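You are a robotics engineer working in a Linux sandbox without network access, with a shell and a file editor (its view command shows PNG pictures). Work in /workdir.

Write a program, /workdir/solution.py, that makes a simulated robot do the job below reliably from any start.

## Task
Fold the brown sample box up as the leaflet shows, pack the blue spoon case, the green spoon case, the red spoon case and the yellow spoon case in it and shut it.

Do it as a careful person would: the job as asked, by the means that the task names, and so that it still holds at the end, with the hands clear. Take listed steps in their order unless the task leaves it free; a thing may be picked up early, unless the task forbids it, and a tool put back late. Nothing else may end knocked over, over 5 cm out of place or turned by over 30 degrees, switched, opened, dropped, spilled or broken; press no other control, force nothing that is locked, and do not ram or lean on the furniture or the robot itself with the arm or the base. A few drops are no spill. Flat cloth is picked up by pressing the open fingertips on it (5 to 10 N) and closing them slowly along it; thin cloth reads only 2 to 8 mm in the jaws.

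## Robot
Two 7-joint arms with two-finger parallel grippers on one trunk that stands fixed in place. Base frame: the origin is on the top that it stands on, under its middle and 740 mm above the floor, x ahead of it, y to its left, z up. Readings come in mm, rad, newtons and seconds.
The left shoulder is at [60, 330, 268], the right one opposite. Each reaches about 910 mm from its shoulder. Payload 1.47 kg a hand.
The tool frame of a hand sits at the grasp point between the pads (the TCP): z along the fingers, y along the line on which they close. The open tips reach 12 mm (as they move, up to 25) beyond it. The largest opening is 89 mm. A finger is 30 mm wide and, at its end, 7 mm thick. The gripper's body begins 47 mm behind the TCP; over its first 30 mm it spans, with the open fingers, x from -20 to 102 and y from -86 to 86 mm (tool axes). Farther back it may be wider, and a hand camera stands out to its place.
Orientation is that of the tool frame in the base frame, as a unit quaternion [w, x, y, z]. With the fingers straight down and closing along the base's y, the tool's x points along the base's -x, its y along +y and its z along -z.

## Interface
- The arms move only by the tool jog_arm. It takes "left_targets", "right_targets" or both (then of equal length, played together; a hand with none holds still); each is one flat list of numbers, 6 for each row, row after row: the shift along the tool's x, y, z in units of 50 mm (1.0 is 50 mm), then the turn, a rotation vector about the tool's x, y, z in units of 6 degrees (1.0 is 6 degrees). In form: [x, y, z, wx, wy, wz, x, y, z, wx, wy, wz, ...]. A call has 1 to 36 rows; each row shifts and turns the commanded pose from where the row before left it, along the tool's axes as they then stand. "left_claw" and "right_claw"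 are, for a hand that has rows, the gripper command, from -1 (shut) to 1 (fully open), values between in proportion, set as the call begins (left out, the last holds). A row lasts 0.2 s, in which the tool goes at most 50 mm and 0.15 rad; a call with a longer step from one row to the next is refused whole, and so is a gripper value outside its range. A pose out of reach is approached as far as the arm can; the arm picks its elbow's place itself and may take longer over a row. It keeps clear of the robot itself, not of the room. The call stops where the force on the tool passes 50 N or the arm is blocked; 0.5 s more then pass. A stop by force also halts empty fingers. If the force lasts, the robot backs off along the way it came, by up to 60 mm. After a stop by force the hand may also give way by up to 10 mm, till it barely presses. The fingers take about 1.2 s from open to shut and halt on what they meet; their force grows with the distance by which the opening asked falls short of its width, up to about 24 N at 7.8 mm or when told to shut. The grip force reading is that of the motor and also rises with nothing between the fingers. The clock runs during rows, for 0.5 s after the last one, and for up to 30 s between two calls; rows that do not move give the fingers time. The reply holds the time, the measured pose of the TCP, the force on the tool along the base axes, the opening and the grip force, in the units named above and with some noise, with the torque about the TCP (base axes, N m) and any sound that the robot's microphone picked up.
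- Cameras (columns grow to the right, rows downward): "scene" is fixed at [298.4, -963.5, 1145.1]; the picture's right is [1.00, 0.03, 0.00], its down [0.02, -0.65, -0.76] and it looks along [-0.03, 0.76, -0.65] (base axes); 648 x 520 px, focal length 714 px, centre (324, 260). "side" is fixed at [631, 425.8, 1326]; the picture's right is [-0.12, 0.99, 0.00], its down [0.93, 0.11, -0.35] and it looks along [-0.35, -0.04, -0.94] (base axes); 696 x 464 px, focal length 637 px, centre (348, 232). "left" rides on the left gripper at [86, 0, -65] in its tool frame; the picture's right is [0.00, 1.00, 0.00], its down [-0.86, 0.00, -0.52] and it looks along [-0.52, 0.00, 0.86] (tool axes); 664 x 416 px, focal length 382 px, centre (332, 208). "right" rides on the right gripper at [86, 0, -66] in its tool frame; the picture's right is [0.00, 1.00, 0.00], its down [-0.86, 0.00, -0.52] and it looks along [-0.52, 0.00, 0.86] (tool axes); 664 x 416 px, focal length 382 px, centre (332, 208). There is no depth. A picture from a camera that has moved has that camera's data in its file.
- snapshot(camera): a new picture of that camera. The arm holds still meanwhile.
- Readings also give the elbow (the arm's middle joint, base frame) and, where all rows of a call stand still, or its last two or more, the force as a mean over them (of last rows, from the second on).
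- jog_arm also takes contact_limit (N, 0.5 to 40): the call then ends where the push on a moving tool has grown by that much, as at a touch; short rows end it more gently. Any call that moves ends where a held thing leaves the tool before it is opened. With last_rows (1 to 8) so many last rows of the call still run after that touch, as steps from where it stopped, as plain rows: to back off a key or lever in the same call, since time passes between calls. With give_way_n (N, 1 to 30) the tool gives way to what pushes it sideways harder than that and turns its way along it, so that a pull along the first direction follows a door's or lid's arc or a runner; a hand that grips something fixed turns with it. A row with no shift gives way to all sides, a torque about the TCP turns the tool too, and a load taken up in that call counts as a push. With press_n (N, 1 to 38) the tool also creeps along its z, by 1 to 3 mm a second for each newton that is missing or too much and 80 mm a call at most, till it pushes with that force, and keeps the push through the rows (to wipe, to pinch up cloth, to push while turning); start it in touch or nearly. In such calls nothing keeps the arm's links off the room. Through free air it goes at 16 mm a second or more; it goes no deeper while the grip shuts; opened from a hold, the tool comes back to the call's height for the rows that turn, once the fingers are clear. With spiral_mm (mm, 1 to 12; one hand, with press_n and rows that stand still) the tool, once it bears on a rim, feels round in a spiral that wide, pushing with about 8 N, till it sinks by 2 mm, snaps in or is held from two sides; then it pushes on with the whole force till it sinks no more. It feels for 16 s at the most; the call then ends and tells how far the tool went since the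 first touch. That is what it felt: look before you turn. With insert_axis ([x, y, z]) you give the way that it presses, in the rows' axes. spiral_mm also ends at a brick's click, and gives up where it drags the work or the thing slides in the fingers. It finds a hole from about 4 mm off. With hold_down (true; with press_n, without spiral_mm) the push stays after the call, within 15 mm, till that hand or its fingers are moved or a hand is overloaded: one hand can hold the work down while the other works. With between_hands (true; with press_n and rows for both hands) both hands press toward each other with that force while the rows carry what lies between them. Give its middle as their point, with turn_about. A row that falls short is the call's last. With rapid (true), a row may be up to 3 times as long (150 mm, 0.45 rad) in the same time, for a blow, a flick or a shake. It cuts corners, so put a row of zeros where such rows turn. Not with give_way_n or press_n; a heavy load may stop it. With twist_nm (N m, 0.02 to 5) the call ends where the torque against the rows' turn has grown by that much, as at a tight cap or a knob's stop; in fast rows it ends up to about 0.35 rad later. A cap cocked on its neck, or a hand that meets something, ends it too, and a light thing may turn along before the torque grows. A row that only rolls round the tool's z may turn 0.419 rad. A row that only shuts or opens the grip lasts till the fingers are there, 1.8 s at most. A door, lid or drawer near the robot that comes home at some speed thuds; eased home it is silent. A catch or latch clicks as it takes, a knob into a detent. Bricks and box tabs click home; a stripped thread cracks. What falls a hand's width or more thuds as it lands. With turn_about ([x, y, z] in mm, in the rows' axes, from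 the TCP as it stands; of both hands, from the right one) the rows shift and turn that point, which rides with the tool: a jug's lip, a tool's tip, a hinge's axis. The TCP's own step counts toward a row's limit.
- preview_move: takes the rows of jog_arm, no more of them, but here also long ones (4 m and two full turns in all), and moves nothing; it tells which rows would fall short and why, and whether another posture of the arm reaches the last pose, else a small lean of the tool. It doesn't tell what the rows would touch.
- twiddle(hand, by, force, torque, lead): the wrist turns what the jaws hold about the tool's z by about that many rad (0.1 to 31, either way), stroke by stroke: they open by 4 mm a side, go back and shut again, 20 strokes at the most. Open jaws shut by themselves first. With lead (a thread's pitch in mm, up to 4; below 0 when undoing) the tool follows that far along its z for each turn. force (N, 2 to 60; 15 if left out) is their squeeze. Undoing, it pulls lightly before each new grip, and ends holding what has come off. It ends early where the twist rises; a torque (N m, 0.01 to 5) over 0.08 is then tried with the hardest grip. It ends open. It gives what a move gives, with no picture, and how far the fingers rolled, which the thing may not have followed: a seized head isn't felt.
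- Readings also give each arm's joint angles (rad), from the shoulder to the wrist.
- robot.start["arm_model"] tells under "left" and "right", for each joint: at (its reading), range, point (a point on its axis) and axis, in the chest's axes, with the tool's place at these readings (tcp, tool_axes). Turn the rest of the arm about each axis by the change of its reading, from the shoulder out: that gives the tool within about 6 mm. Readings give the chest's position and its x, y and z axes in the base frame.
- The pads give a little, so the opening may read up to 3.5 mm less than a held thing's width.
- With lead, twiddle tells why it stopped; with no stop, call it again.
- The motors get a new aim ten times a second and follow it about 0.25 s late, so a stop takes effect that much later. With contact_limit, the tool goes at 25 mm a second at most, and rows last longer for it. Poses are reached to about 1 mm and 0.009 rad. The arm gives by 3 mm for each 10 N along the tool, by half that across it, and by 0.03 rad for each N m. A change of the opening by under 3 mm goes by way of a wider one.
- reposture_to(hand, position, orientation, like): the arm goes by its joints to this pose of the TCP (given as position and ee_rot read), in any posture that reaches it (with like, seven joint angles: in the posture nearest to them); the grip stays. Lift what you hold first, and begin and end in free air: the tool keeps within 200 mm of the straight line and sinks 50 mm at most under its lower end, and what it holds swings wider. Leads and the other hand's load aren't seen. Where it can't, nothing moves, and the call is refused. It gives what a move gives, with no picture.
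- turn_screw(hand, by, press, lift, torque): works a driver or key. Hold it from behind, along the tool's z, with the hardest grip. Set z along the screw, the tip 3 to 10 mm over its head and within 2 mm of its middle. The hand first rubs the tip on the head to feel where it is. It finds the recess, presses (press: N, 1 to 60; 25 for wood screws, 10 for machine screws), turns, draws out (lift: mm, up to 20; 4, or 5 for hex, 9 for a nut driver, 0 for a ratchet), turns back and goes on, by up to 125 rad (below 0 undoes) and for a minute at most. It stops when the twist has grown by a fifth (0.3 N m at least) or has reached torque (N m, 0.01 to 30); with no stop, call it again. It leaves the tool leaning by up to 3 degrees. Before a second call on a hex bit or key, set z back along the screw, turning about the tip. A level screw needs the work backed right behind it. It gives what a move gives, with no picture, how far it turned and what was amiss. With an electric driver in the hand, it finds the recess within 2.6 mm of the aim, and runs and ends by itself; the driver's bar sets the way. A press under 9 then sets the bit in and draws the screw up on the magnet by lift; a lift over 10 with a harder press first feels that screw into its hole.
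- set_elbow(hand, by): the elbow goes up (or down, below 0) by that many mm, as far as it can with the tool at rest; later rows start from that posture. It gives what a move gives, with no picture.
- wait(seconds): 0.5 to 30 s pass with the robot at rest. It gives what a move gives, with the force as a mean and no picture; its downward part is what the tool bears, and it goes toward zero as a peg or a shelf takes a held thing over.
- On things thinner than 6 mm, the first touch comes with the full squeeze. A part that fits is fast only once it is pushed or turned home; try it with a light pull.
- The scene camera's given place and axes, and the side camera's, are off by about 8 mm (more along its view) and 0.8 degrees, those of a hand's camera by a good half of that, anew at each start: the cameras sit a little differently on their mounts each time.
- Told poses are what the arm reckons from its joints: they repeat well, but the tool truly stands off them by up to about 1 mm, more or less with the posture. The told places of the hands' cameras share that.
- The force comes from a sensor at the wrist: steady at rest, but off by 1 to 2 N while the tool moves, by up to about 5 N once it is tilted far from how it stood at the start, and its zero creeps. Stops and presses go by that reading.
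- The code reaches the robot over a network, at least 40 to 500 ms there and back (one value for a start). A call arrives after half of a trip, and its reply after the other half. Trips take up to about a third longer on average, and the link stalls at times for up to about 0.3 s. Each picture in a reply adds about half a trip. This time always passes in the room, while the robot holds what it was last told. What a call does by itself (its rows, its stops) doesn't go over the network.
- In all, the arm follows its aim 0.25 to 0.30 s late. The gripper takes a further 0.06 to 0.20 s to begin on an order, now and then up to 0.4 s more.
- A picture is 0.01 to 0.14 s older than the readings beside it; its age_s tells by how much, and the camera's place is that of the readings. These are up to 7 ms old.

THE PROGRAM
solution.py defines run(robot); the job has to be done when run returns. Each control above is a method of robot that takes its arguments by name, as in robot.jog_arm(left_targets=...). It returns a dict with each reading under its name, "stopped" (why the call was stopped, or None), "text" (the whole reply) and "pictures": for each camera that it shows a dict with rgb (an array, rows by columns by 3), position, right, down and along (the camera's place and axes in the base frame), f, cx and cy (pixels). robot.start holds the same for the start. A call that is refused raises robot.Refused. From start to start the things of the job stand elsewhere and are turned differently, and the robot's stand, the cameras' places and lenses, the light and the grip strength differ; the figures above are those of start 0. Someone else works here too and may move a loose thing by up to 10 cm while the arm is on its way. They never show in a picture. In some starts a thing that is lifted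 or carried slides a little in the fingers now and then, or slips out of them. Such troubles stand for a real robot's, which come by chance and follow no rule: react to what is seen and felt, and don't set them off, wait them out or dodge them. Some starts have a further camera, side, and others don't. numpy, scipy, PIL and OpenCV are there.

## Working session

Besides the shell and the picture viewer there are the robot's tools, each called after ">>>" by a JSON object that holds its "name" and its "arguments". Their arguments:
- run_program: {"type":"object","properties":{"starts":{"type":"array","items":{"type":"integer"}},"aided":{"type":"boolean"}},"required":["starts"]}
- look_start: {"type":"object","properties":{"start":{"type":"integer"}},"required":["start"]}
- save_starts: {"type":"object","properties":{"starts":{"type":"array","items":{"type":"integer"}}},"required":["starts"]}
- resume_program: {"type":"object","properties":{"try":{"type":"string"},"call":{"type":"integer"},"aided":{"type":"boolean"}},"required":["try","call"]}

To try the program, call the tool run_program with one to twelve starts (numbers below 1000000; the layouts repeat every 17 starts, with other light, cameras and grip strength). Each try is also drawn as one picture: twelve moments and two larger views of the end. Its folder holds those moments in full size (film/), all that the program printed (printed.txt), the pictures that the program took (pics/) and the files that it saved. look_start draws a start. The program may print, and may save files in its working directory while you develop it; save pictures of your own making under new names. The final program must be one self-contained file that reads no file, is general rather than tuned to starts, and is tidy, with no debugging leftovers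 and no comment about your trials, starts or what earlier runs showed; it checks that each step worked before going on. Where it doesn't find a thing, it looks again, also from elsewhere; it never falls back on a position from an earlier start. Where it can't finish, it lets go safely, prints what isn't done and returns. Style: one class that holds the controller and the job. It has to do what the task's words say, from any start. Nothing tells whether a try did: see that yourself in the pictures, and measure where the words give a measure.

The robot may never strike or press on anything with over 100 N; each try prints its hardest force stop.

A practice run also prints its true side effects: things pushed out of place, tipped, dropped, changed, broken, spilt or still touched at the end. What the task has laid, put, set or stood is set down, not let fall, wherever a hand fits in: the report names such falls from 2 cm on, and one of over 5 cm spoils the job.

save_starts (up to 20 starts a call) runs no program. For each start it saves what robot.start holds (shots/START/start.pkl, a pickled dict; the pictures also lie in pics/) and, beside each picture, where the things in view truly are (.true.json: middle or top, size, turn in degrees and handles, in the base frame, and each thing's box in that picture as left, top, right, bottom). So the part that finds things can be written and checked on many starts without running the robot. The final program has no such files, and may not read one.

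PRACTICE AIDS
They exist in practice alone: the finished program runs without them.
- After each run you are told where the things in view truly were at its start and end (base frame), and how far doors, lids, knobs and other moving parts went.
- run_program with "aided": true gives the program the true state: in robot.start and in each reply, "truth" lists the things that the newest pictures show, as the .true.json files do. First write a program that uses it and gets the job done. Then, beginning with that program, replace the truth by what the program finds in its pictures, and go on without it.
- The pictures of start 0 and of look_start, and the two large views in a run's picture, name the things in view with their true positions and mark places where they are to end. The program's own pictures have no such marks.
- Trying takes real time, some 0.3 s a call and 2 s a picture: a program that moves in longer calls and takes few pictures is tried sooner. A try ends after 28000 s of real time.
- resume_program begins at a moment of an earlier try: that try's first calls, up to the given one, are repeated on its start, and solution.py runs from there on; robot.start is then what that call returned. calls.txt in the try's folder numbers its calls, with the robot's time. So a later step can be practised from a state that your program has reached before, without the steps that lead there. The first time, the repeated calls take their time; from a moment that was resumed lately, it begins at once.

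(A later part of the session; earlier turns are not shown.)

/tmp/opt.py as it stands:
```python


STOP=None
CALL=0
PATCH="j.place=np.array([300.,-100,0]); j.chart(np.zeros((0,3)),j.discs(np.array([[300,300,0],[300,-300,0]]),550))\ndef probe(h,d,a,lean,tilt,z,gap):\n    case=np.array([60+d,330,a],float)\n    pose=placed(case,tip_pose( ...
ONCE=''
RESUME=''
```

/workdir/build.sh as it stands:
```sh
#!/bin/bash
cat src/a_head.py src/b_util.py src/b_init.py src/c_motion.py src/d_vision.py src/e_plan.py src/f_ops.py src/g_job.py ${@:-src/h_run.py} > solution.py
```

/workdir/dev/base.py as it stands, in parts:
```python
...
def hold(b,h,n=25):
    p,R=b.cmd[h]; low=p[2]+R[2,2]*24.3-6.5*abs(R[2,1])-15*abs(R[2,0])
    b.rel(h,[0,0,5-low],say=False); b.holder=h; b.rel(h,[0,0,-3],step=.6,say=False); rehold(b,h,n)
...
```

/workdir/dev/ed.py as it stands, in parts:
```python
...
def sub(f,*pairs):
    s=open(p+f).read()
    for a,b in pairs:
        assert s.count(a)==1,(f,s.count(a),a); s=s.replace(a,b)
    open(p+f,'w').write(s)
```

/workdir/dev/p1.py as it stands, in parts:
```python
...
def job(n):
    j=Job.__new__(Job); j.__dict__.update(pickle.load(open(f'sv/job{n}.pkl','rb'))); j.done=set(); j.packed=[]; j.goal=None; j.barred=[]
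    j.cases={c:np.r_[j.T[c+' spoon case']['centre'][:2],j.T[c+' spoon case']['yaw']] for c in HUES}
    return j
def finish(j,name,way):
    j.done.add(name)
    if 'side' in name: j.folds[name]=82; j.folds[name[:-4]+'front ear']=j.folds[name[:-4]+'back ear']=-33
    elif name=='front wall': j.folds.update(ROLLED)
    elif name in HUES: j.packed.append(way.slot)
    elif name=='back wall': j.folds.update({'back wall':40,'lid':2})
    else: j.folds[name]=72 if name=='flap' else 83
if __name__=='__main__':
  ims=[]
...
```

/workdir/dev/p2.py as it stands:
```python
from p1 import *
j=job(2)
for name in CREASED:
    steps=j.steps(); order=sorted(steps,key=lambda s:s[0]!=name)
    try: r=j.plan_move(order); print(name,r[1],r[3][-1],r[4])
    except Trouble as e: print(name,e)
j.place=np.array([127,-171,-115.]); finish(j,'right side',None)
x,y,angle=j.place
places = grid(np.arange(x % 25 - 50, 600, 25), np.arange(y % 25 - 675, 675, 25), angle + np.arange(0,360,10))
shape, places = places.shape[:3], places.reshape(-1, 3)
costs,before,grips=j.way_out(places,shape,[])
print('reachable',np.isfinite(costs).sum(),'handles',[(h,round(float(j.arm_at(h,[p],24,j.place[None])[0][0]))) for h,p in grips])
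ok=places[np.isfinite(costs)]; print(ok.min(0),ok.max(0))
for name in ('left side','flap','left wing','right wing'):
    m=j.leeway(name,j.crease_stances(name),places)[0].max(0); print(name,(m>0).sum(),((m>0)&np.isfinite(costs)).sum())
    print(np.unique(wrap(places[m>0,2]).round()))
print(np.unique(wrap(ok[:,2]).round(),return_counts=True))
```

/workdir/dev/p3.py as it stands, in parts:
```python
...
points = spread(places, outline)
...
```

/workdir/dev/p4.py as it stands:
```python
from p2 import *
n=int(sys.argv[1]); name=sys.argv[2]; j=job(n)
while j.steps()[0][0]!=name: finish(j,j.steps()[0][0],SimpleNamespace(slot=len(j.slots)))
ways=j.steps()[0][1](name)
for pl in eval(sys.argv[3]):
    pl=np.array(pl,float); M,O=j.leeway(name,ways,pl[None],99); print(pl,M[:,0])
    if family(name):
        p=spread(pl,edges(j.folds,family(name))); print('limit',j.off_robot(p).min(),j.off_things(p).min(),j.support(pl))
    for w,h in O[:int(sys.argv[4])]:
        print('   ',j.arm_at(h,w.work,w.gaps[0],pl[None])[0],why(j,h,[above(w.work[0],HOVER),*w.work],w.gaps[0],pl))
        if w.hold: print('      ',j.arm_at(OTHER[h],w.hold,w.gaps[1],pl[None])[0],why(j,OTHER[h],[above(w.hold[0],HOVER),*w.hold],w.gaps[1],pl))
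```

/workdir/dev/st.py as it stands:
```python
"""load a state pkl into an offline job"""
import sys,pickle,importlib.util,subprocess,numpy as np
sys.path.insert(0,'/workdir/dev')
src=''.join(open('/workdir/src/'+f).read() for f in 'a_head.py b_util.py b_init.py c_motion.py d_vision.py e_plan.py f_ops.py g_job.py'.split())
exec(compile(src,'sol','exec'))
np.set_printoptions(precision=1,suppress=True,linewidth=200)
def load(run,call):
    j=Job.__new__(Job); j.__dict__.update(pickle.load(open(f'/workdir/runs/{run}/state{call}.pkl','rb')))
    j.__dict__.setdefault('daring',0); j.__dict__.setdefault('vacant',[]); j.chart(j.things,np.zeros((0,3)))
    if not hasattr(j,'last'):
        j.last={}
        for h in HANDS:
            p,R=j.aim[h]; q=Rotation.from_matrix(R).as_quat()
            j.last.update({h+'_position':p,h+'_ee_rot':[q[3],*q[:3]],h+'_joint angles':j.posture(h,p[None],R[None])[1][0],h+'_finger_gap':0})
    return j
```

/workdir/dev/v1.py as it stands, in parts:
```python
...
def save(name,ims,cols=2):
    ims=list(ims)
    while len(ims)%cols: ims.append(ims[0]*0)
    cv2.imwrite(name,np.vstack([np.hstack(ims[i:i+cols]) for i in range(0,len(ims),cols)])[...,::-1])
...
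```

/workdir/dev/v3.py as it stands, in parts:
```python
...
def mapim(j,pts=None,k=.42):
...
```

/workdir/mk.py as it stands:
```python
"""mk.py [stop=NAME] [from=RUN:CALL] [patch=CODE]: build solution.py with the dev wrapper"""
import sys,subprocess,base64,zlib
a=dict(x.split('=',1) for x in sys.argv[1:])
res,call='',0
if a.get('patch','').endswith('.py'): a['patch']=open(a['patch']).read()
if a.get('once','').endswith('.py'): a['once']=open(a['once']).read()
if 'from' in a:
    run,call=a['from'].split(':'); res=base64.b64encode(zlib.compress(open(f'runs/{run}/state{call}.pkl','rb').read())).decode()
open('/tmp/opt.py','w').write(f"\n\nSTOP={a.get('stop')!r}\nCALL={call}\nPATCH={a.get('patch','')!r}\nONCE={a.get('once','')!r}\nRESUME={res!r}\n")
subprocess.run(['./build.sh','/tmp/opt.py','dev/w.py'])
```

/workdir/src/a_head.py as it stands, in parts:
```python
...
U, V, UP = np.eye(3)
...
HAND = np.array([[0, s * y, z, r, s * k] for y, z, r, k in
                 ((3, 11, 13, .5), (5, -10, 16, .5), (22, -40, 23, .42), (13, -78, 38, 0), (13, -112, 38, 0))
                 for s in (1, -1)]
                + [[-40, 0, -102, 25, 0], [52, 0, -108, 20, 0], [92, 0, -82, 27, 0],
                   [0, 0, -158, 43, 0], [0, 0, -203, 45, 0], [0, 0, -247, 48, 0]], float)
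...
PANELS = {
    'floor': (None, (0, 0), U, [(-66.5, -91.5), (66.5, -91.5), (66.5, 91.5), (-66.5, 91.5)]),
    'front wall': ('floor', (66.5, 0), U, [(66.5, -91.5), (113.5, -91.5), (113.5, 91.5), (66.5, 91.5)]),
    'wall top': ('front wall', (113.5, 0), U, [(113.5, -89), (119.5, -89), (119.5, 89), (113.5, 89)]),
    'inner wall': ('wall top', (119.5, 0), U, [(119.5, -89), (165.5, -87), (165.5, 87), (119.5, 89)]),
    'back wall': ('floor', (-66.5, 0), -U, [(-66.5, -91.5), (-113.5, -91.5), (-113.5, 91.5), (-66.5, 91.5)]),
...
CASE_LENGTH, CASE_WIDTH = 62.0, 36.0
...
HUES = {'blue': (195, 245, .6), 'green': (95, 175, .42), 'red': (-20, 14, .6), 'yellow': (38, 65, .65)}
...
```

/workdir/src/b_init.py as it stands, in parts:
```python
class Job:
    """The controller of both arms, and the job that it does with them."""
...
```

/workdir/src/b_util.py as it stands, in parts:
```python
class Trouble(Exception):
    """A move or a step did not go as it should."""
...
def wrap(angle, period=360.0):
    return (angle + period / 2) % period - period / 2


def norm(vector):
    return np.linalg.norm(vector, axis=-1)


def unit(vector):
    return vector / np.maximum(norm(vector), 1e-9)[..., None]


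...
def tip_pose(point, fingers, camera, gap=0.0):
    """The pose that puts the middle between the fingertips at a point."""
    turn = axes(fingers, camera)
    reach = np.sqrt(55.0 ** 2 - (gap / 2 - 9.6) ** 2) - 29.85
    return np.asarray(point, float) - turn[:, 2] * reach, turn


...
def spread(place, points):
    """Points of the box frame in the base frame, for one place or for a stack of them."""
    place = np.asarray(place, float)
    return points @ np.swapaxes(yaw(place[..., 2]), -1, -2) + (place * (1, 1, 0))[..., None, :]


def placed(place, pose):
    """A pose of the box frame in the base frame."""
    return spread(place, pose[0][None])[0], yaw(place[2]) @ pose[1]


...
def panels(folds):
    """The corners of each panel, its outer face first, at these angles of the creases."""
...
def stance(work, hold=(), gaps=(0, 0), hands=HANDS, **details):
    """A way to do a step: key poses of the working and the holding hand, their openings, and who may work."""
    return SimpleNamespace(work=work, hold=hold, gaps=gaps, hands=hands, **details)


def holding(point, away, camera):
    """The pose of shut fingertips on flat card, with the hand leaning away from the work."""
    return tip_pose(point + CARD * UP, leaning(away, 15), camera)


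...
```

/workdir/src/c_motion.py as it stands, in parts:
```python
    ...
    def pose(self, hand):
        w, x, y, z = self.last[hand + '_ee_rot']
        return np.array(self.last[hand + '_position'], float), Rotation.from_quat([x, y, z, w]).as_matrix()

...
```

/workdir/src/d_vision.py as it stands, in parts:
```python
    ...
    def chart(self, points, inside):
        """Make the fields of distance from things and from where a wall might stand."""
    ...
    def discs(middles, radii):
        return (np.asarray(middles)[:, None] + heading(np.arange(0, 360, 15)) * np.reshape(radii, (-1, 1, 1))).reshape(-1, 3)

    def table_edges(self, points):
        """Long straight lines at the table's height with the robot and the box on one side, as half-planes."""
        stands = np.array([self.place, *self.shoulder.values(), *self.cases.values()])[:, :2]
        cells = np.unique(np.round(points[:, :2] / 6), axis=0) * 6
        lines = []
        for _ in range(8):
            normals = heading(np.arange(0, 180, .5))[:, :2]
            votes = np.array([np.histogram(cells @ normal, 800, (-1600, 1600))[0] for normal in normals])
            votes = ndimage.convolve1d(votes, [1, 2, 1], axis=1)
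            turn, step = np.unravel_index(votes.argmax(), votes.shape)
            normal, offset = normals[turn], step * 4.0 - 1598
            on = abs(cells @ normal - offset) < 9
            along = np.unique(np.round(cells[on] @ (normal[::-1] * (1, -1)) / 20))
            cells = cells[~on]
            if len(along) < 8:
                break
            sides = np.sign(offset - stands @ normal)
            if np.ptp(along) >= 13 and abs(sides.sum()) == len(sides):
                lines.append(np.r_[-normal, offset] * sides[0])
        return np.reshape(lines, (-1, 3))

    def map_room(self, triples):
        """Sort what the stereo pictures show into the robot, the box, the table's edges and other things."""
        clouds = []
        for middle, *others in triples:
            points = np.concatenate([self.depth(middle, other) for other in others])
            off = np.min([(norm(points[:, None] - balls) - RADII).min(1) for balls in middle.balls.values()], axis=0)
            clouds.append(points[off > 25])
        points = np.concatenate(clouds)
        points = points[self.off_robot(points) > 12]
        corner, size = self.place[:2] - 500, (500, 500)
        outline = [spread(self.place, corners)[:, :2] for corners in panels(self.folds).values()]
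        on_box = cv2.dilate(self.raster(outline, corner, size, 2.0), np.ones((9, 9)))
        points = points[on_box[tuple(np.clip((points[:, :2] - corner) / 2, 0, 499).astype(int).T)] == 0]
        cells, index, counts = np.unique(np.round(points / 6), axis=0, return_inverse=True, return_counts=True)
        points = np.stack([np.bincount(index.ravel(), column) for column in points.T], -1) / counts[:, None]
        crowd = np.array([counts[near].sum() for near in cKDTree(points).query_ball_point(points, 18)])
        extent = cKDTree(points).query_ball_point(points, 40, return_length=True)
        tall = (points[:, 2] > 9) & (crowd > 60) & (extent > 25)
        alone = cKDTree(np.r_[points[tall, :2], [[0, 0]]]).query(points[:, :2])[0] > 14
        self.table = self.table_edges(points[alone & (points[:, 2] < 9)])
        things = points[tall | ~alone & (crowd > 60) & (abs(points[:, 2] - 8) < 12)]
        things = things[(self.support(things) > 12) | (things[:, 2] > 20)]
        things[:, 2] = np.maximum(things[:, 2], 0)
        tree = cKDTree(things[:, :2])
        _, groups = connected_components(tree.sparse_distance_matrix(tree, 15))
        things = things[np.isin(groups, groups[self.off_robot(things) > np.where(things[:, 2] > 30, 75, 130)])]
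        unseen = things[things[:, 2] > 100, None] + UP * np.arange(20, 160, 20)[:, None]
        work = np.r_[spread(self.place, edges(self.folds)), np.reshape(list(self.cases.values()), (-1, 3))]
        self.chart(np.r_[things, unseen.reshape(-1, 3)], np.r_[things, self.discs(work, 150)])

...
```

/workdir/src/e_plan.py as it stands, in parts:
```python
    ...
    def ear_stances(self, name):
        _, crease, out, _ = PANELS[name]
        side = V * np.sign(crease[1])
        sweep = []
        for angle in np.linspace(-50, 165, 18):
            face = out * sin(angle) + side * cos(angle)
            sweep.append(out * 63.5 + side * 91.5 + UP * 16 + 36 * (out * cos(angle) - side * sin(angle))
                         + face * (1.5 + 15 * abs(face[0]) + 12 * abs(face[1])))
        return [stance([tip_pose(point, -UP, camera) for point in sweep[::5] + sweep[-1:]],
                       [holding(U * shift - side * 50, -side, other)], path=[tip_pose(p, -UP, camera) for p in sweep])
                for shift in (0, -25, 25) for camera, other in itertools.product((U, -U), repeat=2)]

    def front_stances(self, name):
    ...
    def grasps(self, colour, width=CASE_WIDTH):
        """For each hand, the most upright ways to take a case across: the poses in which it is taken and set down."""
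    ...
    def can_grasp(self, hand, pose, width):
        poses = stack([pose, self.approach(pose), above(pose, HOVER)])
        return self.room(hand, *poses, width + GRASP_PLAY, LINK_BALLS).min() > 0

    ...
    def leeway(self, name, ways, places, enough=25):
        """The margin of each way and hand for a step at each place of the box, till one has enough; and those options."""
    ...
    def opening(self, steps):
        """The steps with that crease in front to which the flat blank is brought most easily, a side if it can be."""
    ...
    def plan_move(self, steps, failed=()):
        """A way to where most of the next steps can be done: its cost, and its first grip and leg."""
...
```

```bash
cd /workdir && cat > /tmp/e3.py <<'EOF'
exec(open('dev/ed.py').read())
sub('d_vision.py',
('''        """Long straight lines at the table's height with the robot and the box on one side, as half-planes."""''',
 '''        """Long lines at the table's height with the robot and the box on one side: half-planes, and points on them."""'''),
("        lines = []\n        for _ in range(8):","        lines, ends = [], []\n        for _ in range(8):"),
('''            along = np.unique(np.round(cells[on] @ (normal[::-1] * (1, -1)) / 20))
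            cells = cells[~on]
            if len(along) < 8:
                break
            sides = np.sign(offset - stands @ normal)
            if np.ptp(along) >= 13 and abs(sides.sum()) == len(sides):
                lines.append(np.r_[-normal, offset] * sides[0])
        return np.reshape(lines, (-1, 3))
''','''            along = normal[::-1] * (1, -1)
            marks = 20 * np.unique(np.round(cells[on] @ along / 20))
            cells = cells[~on]
            unbroken = marks[:-7][marks[7:] - marks[:-7] == 140]
            sides = np.sign(offset - stands @ normal)
            if len(unbroken) and np.ptp(marks) >= 260 and abs(sides.sum()) == len(sides):
                lines.append(np.r_[-normal, offset] * sides[0])
                ends += [np.r_[normal * offset + along * mark, 0] for mark in (unbroken[0], unbroken[-1] + 140)]
        return np.reshape(lines, (-1, 3)), np.reshape(ends, (-1, 3))
'''),
("        self.table = self.table_edges(points[alone & (points[:, 2] < 9)])","        self.table, ends = self.table_edges(points[alone & (points[:, 2] < 9)])"),
("np.r_[things, self.discs(work, 150)])","np.r_[things, ends, self.discs(work, 150)])"),
("unseen = things[things[:, 2] > 100, None] + UP * np.arange(20, 160, 20)[:, None]","unseen = things[things[:, 2] > 100, None] + UP * np.arange(20, 360, 20)[:, None]"),
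)
EOF
python /tmp/e3.py && ./build.sh && cat > dev/h1.py <<'EOF'
"""hand-hand clearance of ear stances with other holds"""
from st import *
j=load('066_start12',242)
def hb(pose,gap=0): return pose[0]+(HAND[:,:3]+np.outer(HAND[:,4],V)*gap)@pose[1].T
def apart(a,b): return (norm(hb(a)[:,None]-hb(b))-HAND[:,3,None]-HAND[:,3]).min()
for name in ('left front ear','left back ear'):
    _,crease,out,_=PANELS[name]; side=V*np.sign(crease[1])
    W=j.ear_stances(name)
    print(name,'now',[round(min(apart(p,w.hold[0]) for p in w.path)) for w in W])
    for w in (W[0],W[2]):
      for (a,b) in ((40,0),(40,25),(30,40),(45,50)):
        pt=-out*a-side*b
        for away,cams in ((-out,(V,-V)),(unit(-out-side),(unit(out-side),-unit(out-side))),(-side,(U,-U))):
            print('  cam',w.path[0][1][:,0],'pt',pt,'away',away,[round(min(apart(p,holding(pt,away,c)) for p in w.path)) for c in cams])
EOF
cd dev && python h1.py; cat p3.py
```

```text
left front ear now [39, 39, 39, 39, 51, 52, 51, 51, 31, 31, 31, 31]
  cam [1. 0. 0.] pt [-40.   0.   0.] away [-1.  0. -0.] [23, 23]
  cam [1. 0. 0.] pt [-40.   0.   0.] away [-0.7  0.7  0. ] [29, 29]
  cam [1. 0. 0.] pt [-40.   0.   0.] away [0. 1. 0.] [1, 24]
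  cam [1. 0. 0.] pt [-40.  25.   0.] away [-1.  0. -0.] [35, 19]
  cam [1. 0. 0.] pt [-40.  25.   0.] away [-0.7  0.7  0. ] [45, 45]
  cam [1. 0. 0.] pt [-40.  25.   0.] away [0. 1. 0.] [26, 41]
  cam [1. 0. 0.] pt [-30.  40.   0.] away [-1.  0. -0.] [37, 12]
  cam [1. 0. 0.] pt [-30.  40.   0.] away [-0.7  0.7  0. ] [49, 49]
  cam [1. 0. 0.] pt [-30.  40.   0.] away [0. 1. 0.] [41, 46]
  cam [1. 0. 0.] pt [-45.  50.   0.] away [-1.  0. -0.] [55, 27]
  cam [1. 0. 0.] pt [-45.  50.   0.] away [-0.7  0.7  0. ] [66, 66]
  cam [1. 0. 0.] pt [-45.  50.   0.] away [0. 1. 0.] [51, 63]
  cam [-1.  0.  0.] pt [-40.   0.   0.] away [-1.  0. -0.] [-24, -25]
  cam [-1.  0.  0.] pt [-40.   0.   0.] away [-0.7  0.7  0. ] [0, 0]
  cam [-1.  0.  0.] pt [-40.   0.   0.] away [0. 1. 0.] [1, 2]
  cam [-1.  0.  0.] pt [-40.  25.   0.] away [-1.  0. -0.] [-4, -35]
  cam [-1.  0.  0.] pt [-40.  25.   0.] away [-0.7  0.7  0. ] [23, 23]
  cam [-1.  0.  0.] pt [-40.  25.   0.] away [0. 1. 0.] [26, 26]
  cam [-1.  0.  0.] pt [-30.  40.   0.] away [-1.  0. -0.] [4, -35]
  cam [-1.  0.  0.] pt [-30.  40.   0.] away [-0.7  0.7  0. ] [37, 30]
  cam [-1.  0.  0.] pt [-30.  40.   0.] away [0. 1. 0.] [41, 41]
  cam [-1.  0.  0.] pt [-45.  50.   0.] away [-1.  0. -0.] [20, -23]
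  cam [-1.  0.  0.] pt [-45.  50.   0.] away [-0.7  0.7  0. ] [48, 47]
  cam [-1.  0.  0.] pt [-45.  50.   0.] away [0. 1. 0.] [51, 51]
left back ear now [39, 39, 39, 39, 31, 31, 31, 31, 51, 51, 52, 51]
  cam [1. 0. 0.] pt [40.  0.  0.] away [ 1. -0.  0.] [-24, -25]
  cam [1. 0. 0.] pt [40.  0.  0.] away [0.7 0.7 0. ] [0, 0]
  cam [1. 0. 0.] pt [40.  0.  0.] away [0. 1. 0.] [2, 1]
  cam [1. 0. 0.] pt [40. 25.  0.] away [ 1. -0.  0.] [-4, -35]
  cam [1. 0. 0.] pt [40. 25.  0.] away [0.7 0.7 0. ] [23, 23]
  cam [1. 0. 0.] pt [40. 25.  0.] away [0. 1. 0.] [26, 26]
  cam [1. 0. 0.] pt [30. 40.  0.] away [ 1. -0.  0.] [4, -35]
  cam [1. 0. 0.] pt [30. 40.  0.] away [0.7 0.7 0. ] [37, 30]
  cam [1. 0. 0.] pt [30. 40.  0.] away [0. 1. 0.] [41, 41]
  cam [1. 0. 0.] pt [45. 50.  0.] away [ 1. -0.  0.] [20, -23]
  cam [1. 0. 0.] pt [45. 50.  0.] away [0.7 0.7 0. ] [48, 47]
  cam [1. 0. 0.] pt [45. 50.  0.] away [0. 1. 0.] [51, 51]
  cam [-1.  0.  0.] pt [40.  0.  0.] away [ 1. -0.  0.] [23, 23]
  cam [-1.  0.  0.] pt [40.  0.  0.] away [0.7 0.7 0. ] [29, 29]
  cam [-1.  0.  0.] pt [40.  0.  0.] away [0. 1. 0.] [24, 1]
  cam [-1.  0.  0.] pt [40. 25.  0.] away [ 1. -0.  0.] [35, 19]
  cam [-1.  0.  0.] pt [40. 25.  0.] away [0.7 0.7 0. ] [45, 45]
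  cam [-1.  0.  0.] pt [40. 25.  0.] away [0. 1. 0.] [41, 26]
  cam [-1.  0.  0.] pt [30. 40.  0.] away [ 1. -0.  0.] [37, 12]
  cam [-1.  0.  0.] pt [30. 40.  0.] away [0.7 0.7 0. ] [49, 49]
  cam [-1.  0.  0.] pt [30. 40.  0.] away [0. 1. 0.] [46, 41]
  cam [-1.  0.  0.] pt [45. 50.  0.] away [ 1. -0.  0.] [55, 27]
  cam [-1.  0.  0.] pt [45. 50.  0.] away [0.7 0.7 0. ] [66, 66]
  cam [-1.  0.  0.] pt [45. 50.  0.] away [0. 1. 0.] [63, 51]
import sys; sys.path.insert(0,'dev')
from st import *
j=load('066_start12',242)
x,y,angle=j.place
places = grid(np.arange(x % 25 - 50, 600, 25), np.arange(y % 25 - 675, 675, 25), angle + np.arange(0,360,10))
shape, places = places.shape[:3], places.reshape(-1, 3)
costs,before,grips=j.way_out(places,shape,[])
ok=np.isfinite(costs)
print('reach angles',dict(zip(*np.unique(wrap(places[ok,2]).round().astype(int),return_counts=True))))
outline = np.r_[edges(j.folds, spacing=30), [0 * U, -175 * U]]
points = spread(places, outline)
gaps = np.array([j.off_things(points).min(1) - 12, j.support(points).min(1) / 2 + 50, j.off_robot(points[:, outline[:, 2] > 15]).min(1, initial=99) - 8])
allowed=(gaps>0).all(0)
print('allowed angles',dict(zip(*np.unique(wrap(places[allowed,2]).round().astype(int),return_counts=True))))
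for name,st,_ in j.steps():
    if name in HUES: continue
    m=j.leeway(name,st(name),places[allowed])[0].max(0); P=places[allowed][m>0]
    print(name,len(P),(ok[allowed]&(m>0)).sum(),dict(zip(*np.unique(wrap(P[:,2]).round().astype(int),return_counts=True))))
```

```bash
cd /workdir && python - <<'EOF'
s=open('dev/p1.py').read()
a=s.index("if __name__")
s=s[:a].replace("j.barred=[]","j.barred=[]; j.daring=0; j.vacant=[]").replace("elif name in HUES: j.packed.append(way.slot)","elif name in HUES: j.packed.append(way.slot); j.vacant.append(j.cases[name])")+'''def simulate(j,n,im=None):
    log=[]; t0=time.time(); k=.42
    def px(p): return np.int32(np.c_[(900-p[:,1])*k,(770-p[:,0])*k])
    for it in range(60):
      try:
        steps=j.steps()
        if not steps: break
        if not j.done: steps=j.opening(steps)
        name,st,act=steps[0]
        if name in HUES and not j.grasps(name):
            ok=[s for s,g,t in itertools.product(j.vacant,j.grasps(name,CASE_LENGTH),(90,-90)) if j.can_grasp(g.hand,placed(s+UP*t,g.held),CASE_LENGTH)]
            if not ok: raise Trouble('unreachable '+name)
            j.cases[name]=ok[0]; log.append('DRAW')
        M,O=j.leeway(name,st(name),j.place[None],99); m=M.max(0); o=[O[M[:,0].argmax()]] if O else []
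        if m[0]>0: finish(j,name,o[0][0]); j.daring=0; log.append('%s%s%.0f'%(''.join(w[0] for w in name.split()).upper(),o[0][1][0],m[0]))
        else:
            p=j.plan_move(steps); leg=p.leg if j.done else p.leg[:8]; j.place=leg[-1]; log.append('>%s%d(%.0f,%.0f,%.0f)'%(p.hand[0],len(leg),*leg[-1][:2],wrap(leg[-1][2])))
            if im is not None:
                cv2.polylines(im,[px(leg)],False,(0,0,0),2)
                for c in panels(j.folds).values(): cv2.polylines(im,[px(spread(j.place,c[:len(c)//2]))],True,[(255,0,0),(0,150,0),(0,0,255),(0,0,0)][len(j.done)//4])
      except Trouble as e:
        log.append('!!'+name); j.tries[name]+=1; j.daring=min(10,j.daring+5*isinstance(e,NoPlace))
        if j.tries[name]>4: break
    print(n,' '.join(log),'%.0fs'%(time.time()-t0),flush=True)
if __name__=='__main__':
  ims=[]
  for n in map(int,sys.argv[1:]):
    j=job(n); im=mapim(j).copy(); simulate(j,n,im); cv2.putText(im,str(n),(5,25),0,1,(0,0,0),2); ims.append(im)
  for i in range(0,len(ims),6): save(f'v/plan{sys.argv[1]}_{i//6}.png',ims[i:i+6])
'''
open('dev/p1.py','w').write(s)
open('dev/p4.py','w').write('''from p1 import *
for a in sys.argv[1:]:
    run,call=a.split(':'); j=Job.__new__(Job); j.__dict__.update(pickle.load(open(f'runs/{run}/state{call}.pkl','rb'))); j.daring=0; j.vacant=[]; j.tries=Counter()
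    j.table=j.table[np.minimum(abs(j.table[:,0]),abs(j.table[:,1]))<.1] if '13' in run else j.table
    j.chart(j.things,np.zeros((0,3))); simulate(j,a)
''')
EOF
ls runs/066_start12/state* runs/066_start13/state* | head -30 | tr '\n' ' '
(python dev/v3.py 0 1 2 3 4 5 >/dev/null && python dev/p1.py 0 1 2 3 4 5) > /tmp/a.txt 2>&1 &
(python dev/v3.py 6 7 8 9 10 11 >/dev/null && python dev/p1.py 6 7 8 9 10 11) > /tmp/b.txt 2>&1; wait; cat /tmp/a.txt /tmp/b.txt
```

```text
runs/066_start12/state112.pkl runs/066_start12/state164.pkl runs/066_start12/state210.pkl runs/066_start12/state242.pkl runs/066_start12/state246.pkl runs/066_start12/state250.pkl runs/066_start12/state254.pkl runs/066_start12/state258.pkl runs/066_start12/state262.pkl runs/066_start12/state266.pkl runs/066_start12/state270.pkl runs/066_start12/state66.pkl runs/066_start13/state1024.pkl runs/066_start13/state1072.pkl runs/066_start13/state1113.pkl runs/066_start13/state1156.pkl runs/066_start13/state1199.pkl runs/066_start13/state1242.pkl runs/066_start13/state1297.pkl runs/066_start13/state1341.pkl runs/066_start13/state311.pkl runs/066_start13/state538.pkl runs/066_start13/state573.pkl runs/066_start13/state608.pkl runs/066_start13/state630.pkl runs/066_start13/state667.pkl runs/066_start13/state685.pkl runs/066_start13/state704.pkl runs/066_start13/state74.pkl runs/066_start13/state788.pkl 0 >r2(295,106,12) LSr24 >r9(295,-19,92) RSr20 LFEl40 LBEr40 RFEl33 RBEr19 FWl38 >r9(320,181,62) LWr13 RWl9 Fr18 Bl18 Gl18 Rl18 Yl18 >r5(320,81,92) BWr18 Lr18 17s
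1 >r7(274,109,10) LSr25 >r9(299,9,90) RSl17 LFEl40 LBEr40 RFEl35 RBEr37 FWl31 >r8(324,184,60) LWr8 RWl14 Fr18 Bl18 Gl18 Rl18 Yl18 >r4(324,184,90) BWr18 Lr18 18s
2 LWl11 >r20(301,-271,55) LSr33 RSl14 LFEr22 LBEr20 RFEl39 >r22(276,154,85) RBEl12 FWl14 >r14(276,-146,135) RWr23 Fr22 Br40 Gr40 Rr21 Yr15 BWr26 >r3(301,-196,145) Lr34 16s
3 >r4(240,-66,28) RSl27 >r4(265,-91,58) LSr12 LFEl40 LBEr20 RFEl40 RBEl15 >r15(315,-166,-82) FWr21 LWr21 >r2(290,-166,-72) RWr21 Fl31 Br40 Gl40 Rl40 DRAW Yr40 >r3(315,-166,-92) BWl23 Ll18 18s
4 >r5(228,-23,19) RSl22 >r4(278,2,-1) LSr12 LFEr12 LBEr12 RFEl12 RBEl12 >r8(153,-123,-51) FWl26 >r17(203,-73,109) >r8(128,-123,179) LWl25 RWr26 >r10(228,-23,99) Fr21 Bl40 Gl40 DRAW Rl40 Yl40 BWr2 >r3(278,-23,89) Lr12 21s
5 RSl6 >r4(290,12,8) LSr18 LFEr16 LBEr16 RFEl23 RBEl17 >r15(315,-213,-82) FWr23 LWr23 >r2(290,-213,-72) RWr20 Fl40 Bl40 Gl40 Rl40 DRAW Yl14 >r3(315,-188,-92) BWl13 Ll14 16s
6 >r4(289,-26,-7) LSr40 RSl20 LFEr40 >r9(314,-126,-87) LBEl21 RFEr28 RBEl26 FWr20 LWl24 >r19(314,74,93) RWr9 Fr28 Br28 Gl28 Rl28 Yr28 BWr28 Lr12 15s
7 >r3(205,-41,7) RSl23 >r5(305,-16,-3) LSr33 LFEr33 LBEr25 RFEl29 RBEl29 >r15(305,-216,-83) FWr23 LWr16 >r19(330,59,87) RWr8 Fr8 Bl8 Gr8 Rr8 Yl8 BWr8 Lr3 16s
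8 >r2(39,-137,-176) Fl18 >l23(389,288,174) LSl19 RSr29 LFEl22 LBEl30 RFEr24 >l5(339,338,144) RBEr24 >l8(389,288,-146) FWr26 >l11(314,338,114) LWl32 RWr17 Br31 >l14(414,263,-6) Gr29 Rr3 >l16(264,163,-156) Yr21 BWl14 Ll17 22s
9 >l3(57,-118,-179) Fl31 >r17(332,282,31) LSr12 RSl15 >r2(307,257,21) LFEr19 LBEr19 RFEl23 >r9(382,307,-39) >l12(257,107,-89) RBEl40 FWr33 >r7(207,182,-149) LWl17 RWr11 Br40 Gr10 Rr40 >r15(282,-143,-89) Yr18 BWl11 Ll8 27s
10 RSl5 >r4(314,3,2) LSr24 LFEr24 LBEr24 RFEl24 RBEl24 >r11(314,-122,-88) FWr21 LWl20 >r19(314,78,92) RWr9 Fr24 Br24 Gl24 Rr24 Yl24 BWr24 Lr24 13s
11 LSr22 >r10(297,-16,94) RSr25 LFEl40 LBEr40 RFEl33 RBEr26 FWl40 >r17(322,-191,-66) LWr13 RWl14 Fl16 Bl16 Gl16 Rl16 Yl16 >r8(297,-366,-96) BWl20 Ll37 14s
```

```bash
cd /workdir && python dev/p4.py 066_start12:66 066_start13:74 & 
cd /workdir && cat > /tmp/e4.py <<'EOF'
exec(open('dev/ed.py').read())
sub('e_plan.py',
('''        return [stance([tip_pose(point, -UP, camera) for point in sweep[::5] + sweep[-1:]],
                       [holding(U * shift - side * 50, -side, other)], path=[tip_pose(p, -UP, camera) for p in sweep])
                for shift in (0, -25, 25) for camera, other in itertools.product((U, -U), repeat=2)]
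''','''        ways, back = [], unit(-out - side)
        for camera in (out, -out):
            path = [tip_pose(point, -UP, camera) for point in sweep]
            holds = [holding(U * shift - side * 50, -side, other) for shift in (0, -25, 25) for other in (U, -U)]
            holds += [holding(-35 * out - 45 * side, away, other * np.cross(UP, away))
                      for away in (back, -out)[:1 + (camera is out)] for other in (1, -1)]
            ways += [stance(path[::5] + path[-1:], [hold], path=path) for hold in holds]
        return ways
'''))
EOF
wait; python /tmp/e4.py; ./build.sh; python dev/p4.py 066_start12:66 066_start13:74; cd dev; python - <<'EOF'
from st import *
j=load('066_start12',242)
def hb(pose,gap=0): return pose[0]+(HAND[:,:3]+np.outer(HAND[:,4],V)*gap)@pose[1].T
def apart(a,b): return (norm(hb(a)[:,None]-hb(b))-HAND[:,3,None]-HAND[:,3]).min()
for name in ('left front ear','right back ear'):
    print([round(min(apart(p,w.hold[0]) for p in w.path)) for w in j.ear_stances(name)])
EOF
```

```text
066_start12:66 LWl10 >r17(87,142,80) LSr2 >r14(237,192,-40) RSl21 LFEr32 >r3(237,142,-20) LBEr5 >r3(237,192,-40) RFEl29 !!right back ear >r9(237,392,20) >l21(312,217,-70) RBEl11 FWr9 >l21(287,317,100) RWr13 Fr37 Bl27 Gr23 Rl15 >l20(312,117,-90) Yl40 BWl11 Ll22 33s
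066_start13:74 >r8(150,-51,18) >l8(200,-226,18) >l3(250,-251,18) LSr5 RSl10 LFEr18 >l18(250,49,108) LBEr32 RFEr9 RBEr27 >r8(250,-51,88) FWl23 >r6(250,49,68) LWl21 >r5(225,124,98) RWl13 Fr3 Bl40 Gl40 Rl40 Yr40 >r7(175,-1,118) BWr19 >l11(225,-226,138) Lr18 24s
066_start12:66 LWl10 >r17(87,142,80) LSr2 >r14(237,192,-40) RSl21 LFEr32 >r4(237,167,-10) LBEr22 RFEl11 !!right back ear >r10(237,392,20) >l20(287,242,-80) RBEl17 FWr11 >l23(287,317,100) RWr13 Fr37 Bl27 Gr23 Rl15 >l20(312,117,-90) Yl40 BWl11 Ll22 32s
066_start13:74 >r8(150,-51,18) >l8(200,-226,18) >l3(250,-251,18) LSr5 RSl10 LFEr18 >l18(250,49,108) LBEl32 RFEr9 RBEr27 >r8(250,-51,88) FWl23 >r6(250,49,68) LWl21 >r5(225,124,98) RWl13 Fr3 Bl40 Gl40 Rl40 Yr40 >r7(175,-1,118) BWr19 >l11(225,-226,138) Lr18 26s
[39, 39, 51, 52, 31, 31, 56, 56, 17, 44, 39, 39, 51, 51, 31, 31, 36, 42]
[39, 39, 31, 31, 52, 51, 56, 56, 17, 44, 39, 39, 31, 31, 51, 51, 36, 42]
```

```bash
cd /workdir && python mk.py
```

```text
(no output)
```

>>> {"name": "run_program", "arguments": {"starts": [20,21,23,26,29,30,31,32], "aided": true}}

```text
start 20: the program ran to its end; ended at 1149 s after 671 calls; force stops 0; side effects: none; picture: runs/070_start20/film.png
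truly, at the start (base frame, mm): brown sample box middle [166.0, -41.0, 2.0], turned 117.0 degrees; blue spoon case middle [252.0, 225.0, 14.0], turned 89.0 degrees; brown sample box inside top [164.0, -42.0, 3.0], turned 117.0 degrees; green spoon case middle [259.0, 323.0, 14.0], turned 84.0 degrees; red spoon case middle [178.0, 231.0, 14.0], turned 82.0 degrees; yellow spoon case middle [185.0, 329.0, 14.0], turned 88.0 degrees; brown sample box inner wall middle [293.0, 25.0, 2.0], turned to 0.0 degrees (shut 90.0, open 0.0); brown sample box wall top middle [270.0, 13.0, 2.0], turned to -0.0 degrees (shut 90.0, open 0.0); brown sample box front wall middle [246.0, 1.0, 2.0], turned to -0.0 degrees (shut 90.0, open 0.0); brown sample box left front ear middle [301.0, -101.0, 2.0], turned to -0.0 degrees (shut 90.0, open 0.0); brown sample box right front ear middle [195.0, 104.0, 2.0], turned to -0.0 degrees (shut 90.0, open 0.0); steel tray middle [219.0, 277.0, 6.0], turned 86.0 degrees; brown sample box left side middle [219.0, -143.0, 2.0], turned to 0.0 degrees (shut 90.0, open 0.0); brown sample box right side middle [113.0, 61.0, 2.0], turned to 0.0 degrees (shut 90.0, open 0.0)
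truly, at the end (base frame, mm): brown sample box middle [313.0, -289.0, 2.0], turned 22.0 degrees; blue spoon case middle [252.0, 225.0, 14.0], turned 89.0 degrees; brown sample box inside top [312.0, -287.0, 3.0], turned 22.0 degrees; green spoon case middle [259.0, 323.0, 14.0], turned 84.0 degrees; red spoon case middle [178.0, 231.0, 14.0], turned 82.0 degrees; yellow spoon case middle [185.0, 329.0, 14.0], turned 88.0 degrees; brown sample box left front ear middle [272.0, -376.0, 33.0], turned to 84.7 degrees (shut 90.0, open 0.0); brown sample box inner wall middle [355.0, -393.0, 41.0], turned to 62.7 degrees (shut 90.0, open 0.0); brown sample box wall top middle [356.0, -395.0, 16.0], turned to 23.4 degrees (shut 90.0, open 0.0); brown sample box front wall middle [346.0, -372.0, 8.0], turned to 15.3 degrees (shut 90.0, open 0.0); brown sample box right front ear middle [401.0, -326.0, 30.0], turned to 81.8 degrees (shut 90.0, open 0.0); brown sample box left side middle [222.0, -326.0, 24.0], turned to 73.0 degrees (shut 90.0, open 0.0); brown sample box left back ear middle [220.0, -253.0, 32.0], turned to 80.1 degrees (shut 90.0, open 0.0); brown sample box right side middle [402.0, -253.0, 25.0], turned to 79.5 degrees (shut 90.0, open 0.0); brown sample box right back ear middle [353.0, -200.0, 29.0], turned to 81.7 degrees (shut 90.0, open 0.0); brown sample box back wall middle [279.0, -205.0, 2.0], turned to 0.0 degrees (shut 90.0, open 0.0)
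truly, parts that move: brown sample box inner wall turns from 90 (shut) to 0 (open) degrees: 0 at the start, -3 to 122.8 on the way, 62.7 at the end; brown sample box wall top turns from 90 (shut) to 0 (open) degrees: -0 at the start, -0 to 56.2 on the way, 23.4 at the end; brown sample box front wall turns from 90 (shut) to 0 (open) degrees: -0 at the start, -0.4 to 90.6 on the way, 15.3 at the end; brown sample box left front ear turns from 90 (shut) to 0 (open) degrees: -0 at the start, -24.8 to 155.6 on the way, 84.7 at the end; brown sample box right front ear turns from 90 (shut) to 0 (open) degrees: -0 at the start, -51.3 to 159.6 on the way, 81.8 at the end; brown sample box left side turns from 90 (shut) to 0 (open) degrees: 0 at the start, 0 to 145.9 on the way, 73 at the end; brown sample box right side turns from 90 (shut) to 0 (open) degrees: 0 at the start, 0 to 154 on the way, 79.5 at the end; brown sample box back wall turns from 90 (shut) to 0 (open) degrees: -0 at the start, -0.2 to 0.3 on the way, 0 at the end
Trying the left front ear again: the left front ear stands at only 37 degrees.
Trying the front wall again: the front wall stands at only 40 degrees.
Trying the front wall again: the front wall is 0 mm thick.
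Trying the front wall again: the box is not where it was.
Trying the front wall again: stopped in row 8 (right hand): the force on the tool changed by as much as was asked; the commanded pose now lies on the row's line, as far along as the tool got.
Trying the front wall again: the front wall is 3 mm thick.
Trying the front wall again: the front wall is 3 mm thick.
Trying the front wall again: the front wall is 3 mm thick.
Trying the front wall again: the front wall is 3 mm thick.
Not done: front wall, left wing, right wing, flap, blue, green, red, yellow, back wall, lid (the front wall is 3 mm thick).

start 21: the program ran to its end; ended at 1071 s after 565 calls; force stops 8, the hardest at 54 N; side effects: none; picture: runs/070_start21/film.png
truly, at the start (base frame, mm): brown sample box middle [153.0, 76.0, 2.0], turned 109.0 degrees; blue spoon case middle [251.0, 322.0, 14.0], turned 89.0 degrees; brown sample box inside top [152.0, 76.0, 3.0], turned 109.0 degrees; green spoon case middle [257.0, 419.0, 14.0], turned 84.0 degrees; red spoon case middle [177.0, 326.0, 14.0], turned 82.0 degrees; yellow spoon case middle [183.0, 424.0, 14.0], turned 88.0 degrees; brown sample box left front ear middle [278.0, -2.0, 2.0], turned to -0.0 degrees (shut 90.0, open 0.0); blue t-shirt middle [-31.0, 651.0, 22.0], its own corners (two of the hem, then the upper outer ends) [[-190.0, 760.0, 40.0], [79.0, 751.0, 34.0], [126.0, 628.0, 20.0], [-169.0, 605.0, 36.0]], the middle of its top edge [4.0, 526.0, 44.0], 23% lying open; brown sample box inner wall middle [289.0, 124.0, 2.0], turned to 0.0 degrees (shut 90.0, open 0.0); brown sample box wall top middle [264.0, 115.0, 2.0], turned to -0.0 degrees (shut 90.0, open 0.0); laundry basket middle [-35.0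, 650.0, 25.0], turned 90.0 degrees; brown sample box front wall middle [239.0, 106.0, 2.0], turned to -0.0 degrees (shut 90.0, open 0.0); brown sample box left side middle [191.0, -32.0, 2.0], turned to 0.0 degrees (shut 90.0, open 0.0); brown sample box right front ear middle [203.0, 215.0, 2.0], turned to -0.0 degrees (shut 90.0, open 0.0); brown sample box left back ear middle [106.0, -62.0, 2.0], turned to 0.0 degrees (shut 90.0, open 0.0); brown sample box right side middle [116.0, 185.0, 2.0], turned to 0.0 degrees (shut 90.0, open 0.0)
truly, at the end (base frame, mm): brown sample box middle [263.0, -171.0, 2.0], turned -174.0 degrees; blue spoon case middle [251.0, 322.0, 14.0], turned 89.0 degrees; brown sample box inside top [263.0, -173.0, 3.0], turned -174.0 degrees; green spoon case middle [257.0, 419.0, 14.0], turned 84.0 degrees; red spoon case middle [177.0, 326.0, 14.0], turned 82.0 degrees; yellow spoon case middle [183.0, 424.0, 14.0], turned 88.0 degrees; brown sample box left back ear middle [339.0, -232.0, 28.0], turned to 79.2 degrees (shut 90.0, open 0.0); brown sample box left side middle [357.0, -161.0, 25.0], turned to 82.0 degrees (shut 90.0, open 0.0); brown sample box inner wall middle [254.0, -89.0, 56.0], turned to 69.9 degrees (shut 90.0, open 0.0); brown sample box left front ear middle [322.0, -97.0, 29.0], turned to 81.6 degrees (shut 90.0, open 0.0); brown sample box right back ear middle [201.0, -241.0, 29.0], turned to 91.3 degrees (shut 90.0, open 0.0); brown sample box back wall middle [272.0, -261.0, 2.0], turned to 0.0 degrees (shut 90.0, open 0.0); brown sample box wall top middle [253.0, -71.0, 38.0], turned to 27.3 degrees (shut 90.0, open 0.0); brown sample box front wall middle [254.0, -88.0, 18.0], turned to 45.5 degrees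 (shut 90.0, open 0.0); brown sample box right front ear middle [190.0, -111.0, 29.0], turned to 82.3 degrees (shut 90.0, open 0.0); brown sample box right side middle [168.0, -181.0, 25.0], turned to 81.4 degrees (shut 90.0, open 0.0)
truly, parts that move: brown sample box left front ear turns from 90 (shut) to 0 (open) degrees: -0 at the start, -63.3 to 156.2 on the way, 81.6 at the end; brown sample box inner wall turns from 90 (shut) to 0 (open) degrees: 0 at the start, 0 to 122.5 on the way, 69.9 at the end; brown sample box wall top turns from 90 (shut) to 0 (open) degrees: -0 at the start, -0 to 56.7 on the way, 27.3 at the end; brown sample box front wall turns from 90 (shut) to 0 (open) degrees: -0 at the start, -0.3 to 90.6 on the way, 45.5 at the end; brown sample box left side turns from 90 (shut) to 0 (open) degrees: 0 at the start, 0 to 157.4 on the way, 82 at the end; brown sample box right front ear turns from 90 (shut) to 0 (open) degrees: -0 at the start, -58 to 158.2 on the way, 82.3 at the end; brown sample box left back ear turns from 90 (shut) to 0 (open) degrees: 0 at the start, -63.2 to 152.5 on the way, 79.2 at the end; brown sample box right side turns from 90 (shut) to 0 (open) degrees: 0 at the start, 0 to 155.9 on the way, 81.4 at the end
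Trying the front wall again: the front wall stands at only 51 degrees.
Trying the front wall again: stopped in row 2 (left hand): the force on the tool passed its limit at 51 N (the readings are from after the stop); the commanded pose is now the measured one.
Trying the front wall again: stopped in row 3 (left hand): the force on the tool passed its limit at 53 N (the readings are from after the stop); the commanded pose is now the measured one.
Trying the front wall again: stopped in row 3 (left hand): the force on the tool passed its limit at 54 N (the readings are from after the stop); the commanded pose is now the measured one.
Trying the front wall again: stopped in row 3 (left hand): the force on the tool passed its limit at 52 N (the readings are from after the stop); the commanded pose is now the measured one.
Trying the front wall again: stopped in row 3 (left hand): the force on the tool passed its limit at 54 N (the readings are from after the stop); the commanded pose is now the measured one.
Trying the front wall again: stopped in row 3 (left hand): the force on the tool passed its limit at 53 N (the readings are from after the stop); the commanded pose is now the measured one.
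Trying the front wall again: stopped in row 3 (left hand): the force on the tool passed its limit at 53 N (the readings are from after the stop); the commanded pose is now the measured one.
Not done: front wall, left wing, right wing, flap, blue, green, red, yellow, back wall, lid (stopped in row 3 (left hand): the force on the tool passed its limit at 53 N (the readings are from after the stop); the commanded pose is now the measured one).

start 23: the program ran to its end; ended at 860 s after 566 calls; force stops 0; side effects: none; picture: runs/070_start23/film.png
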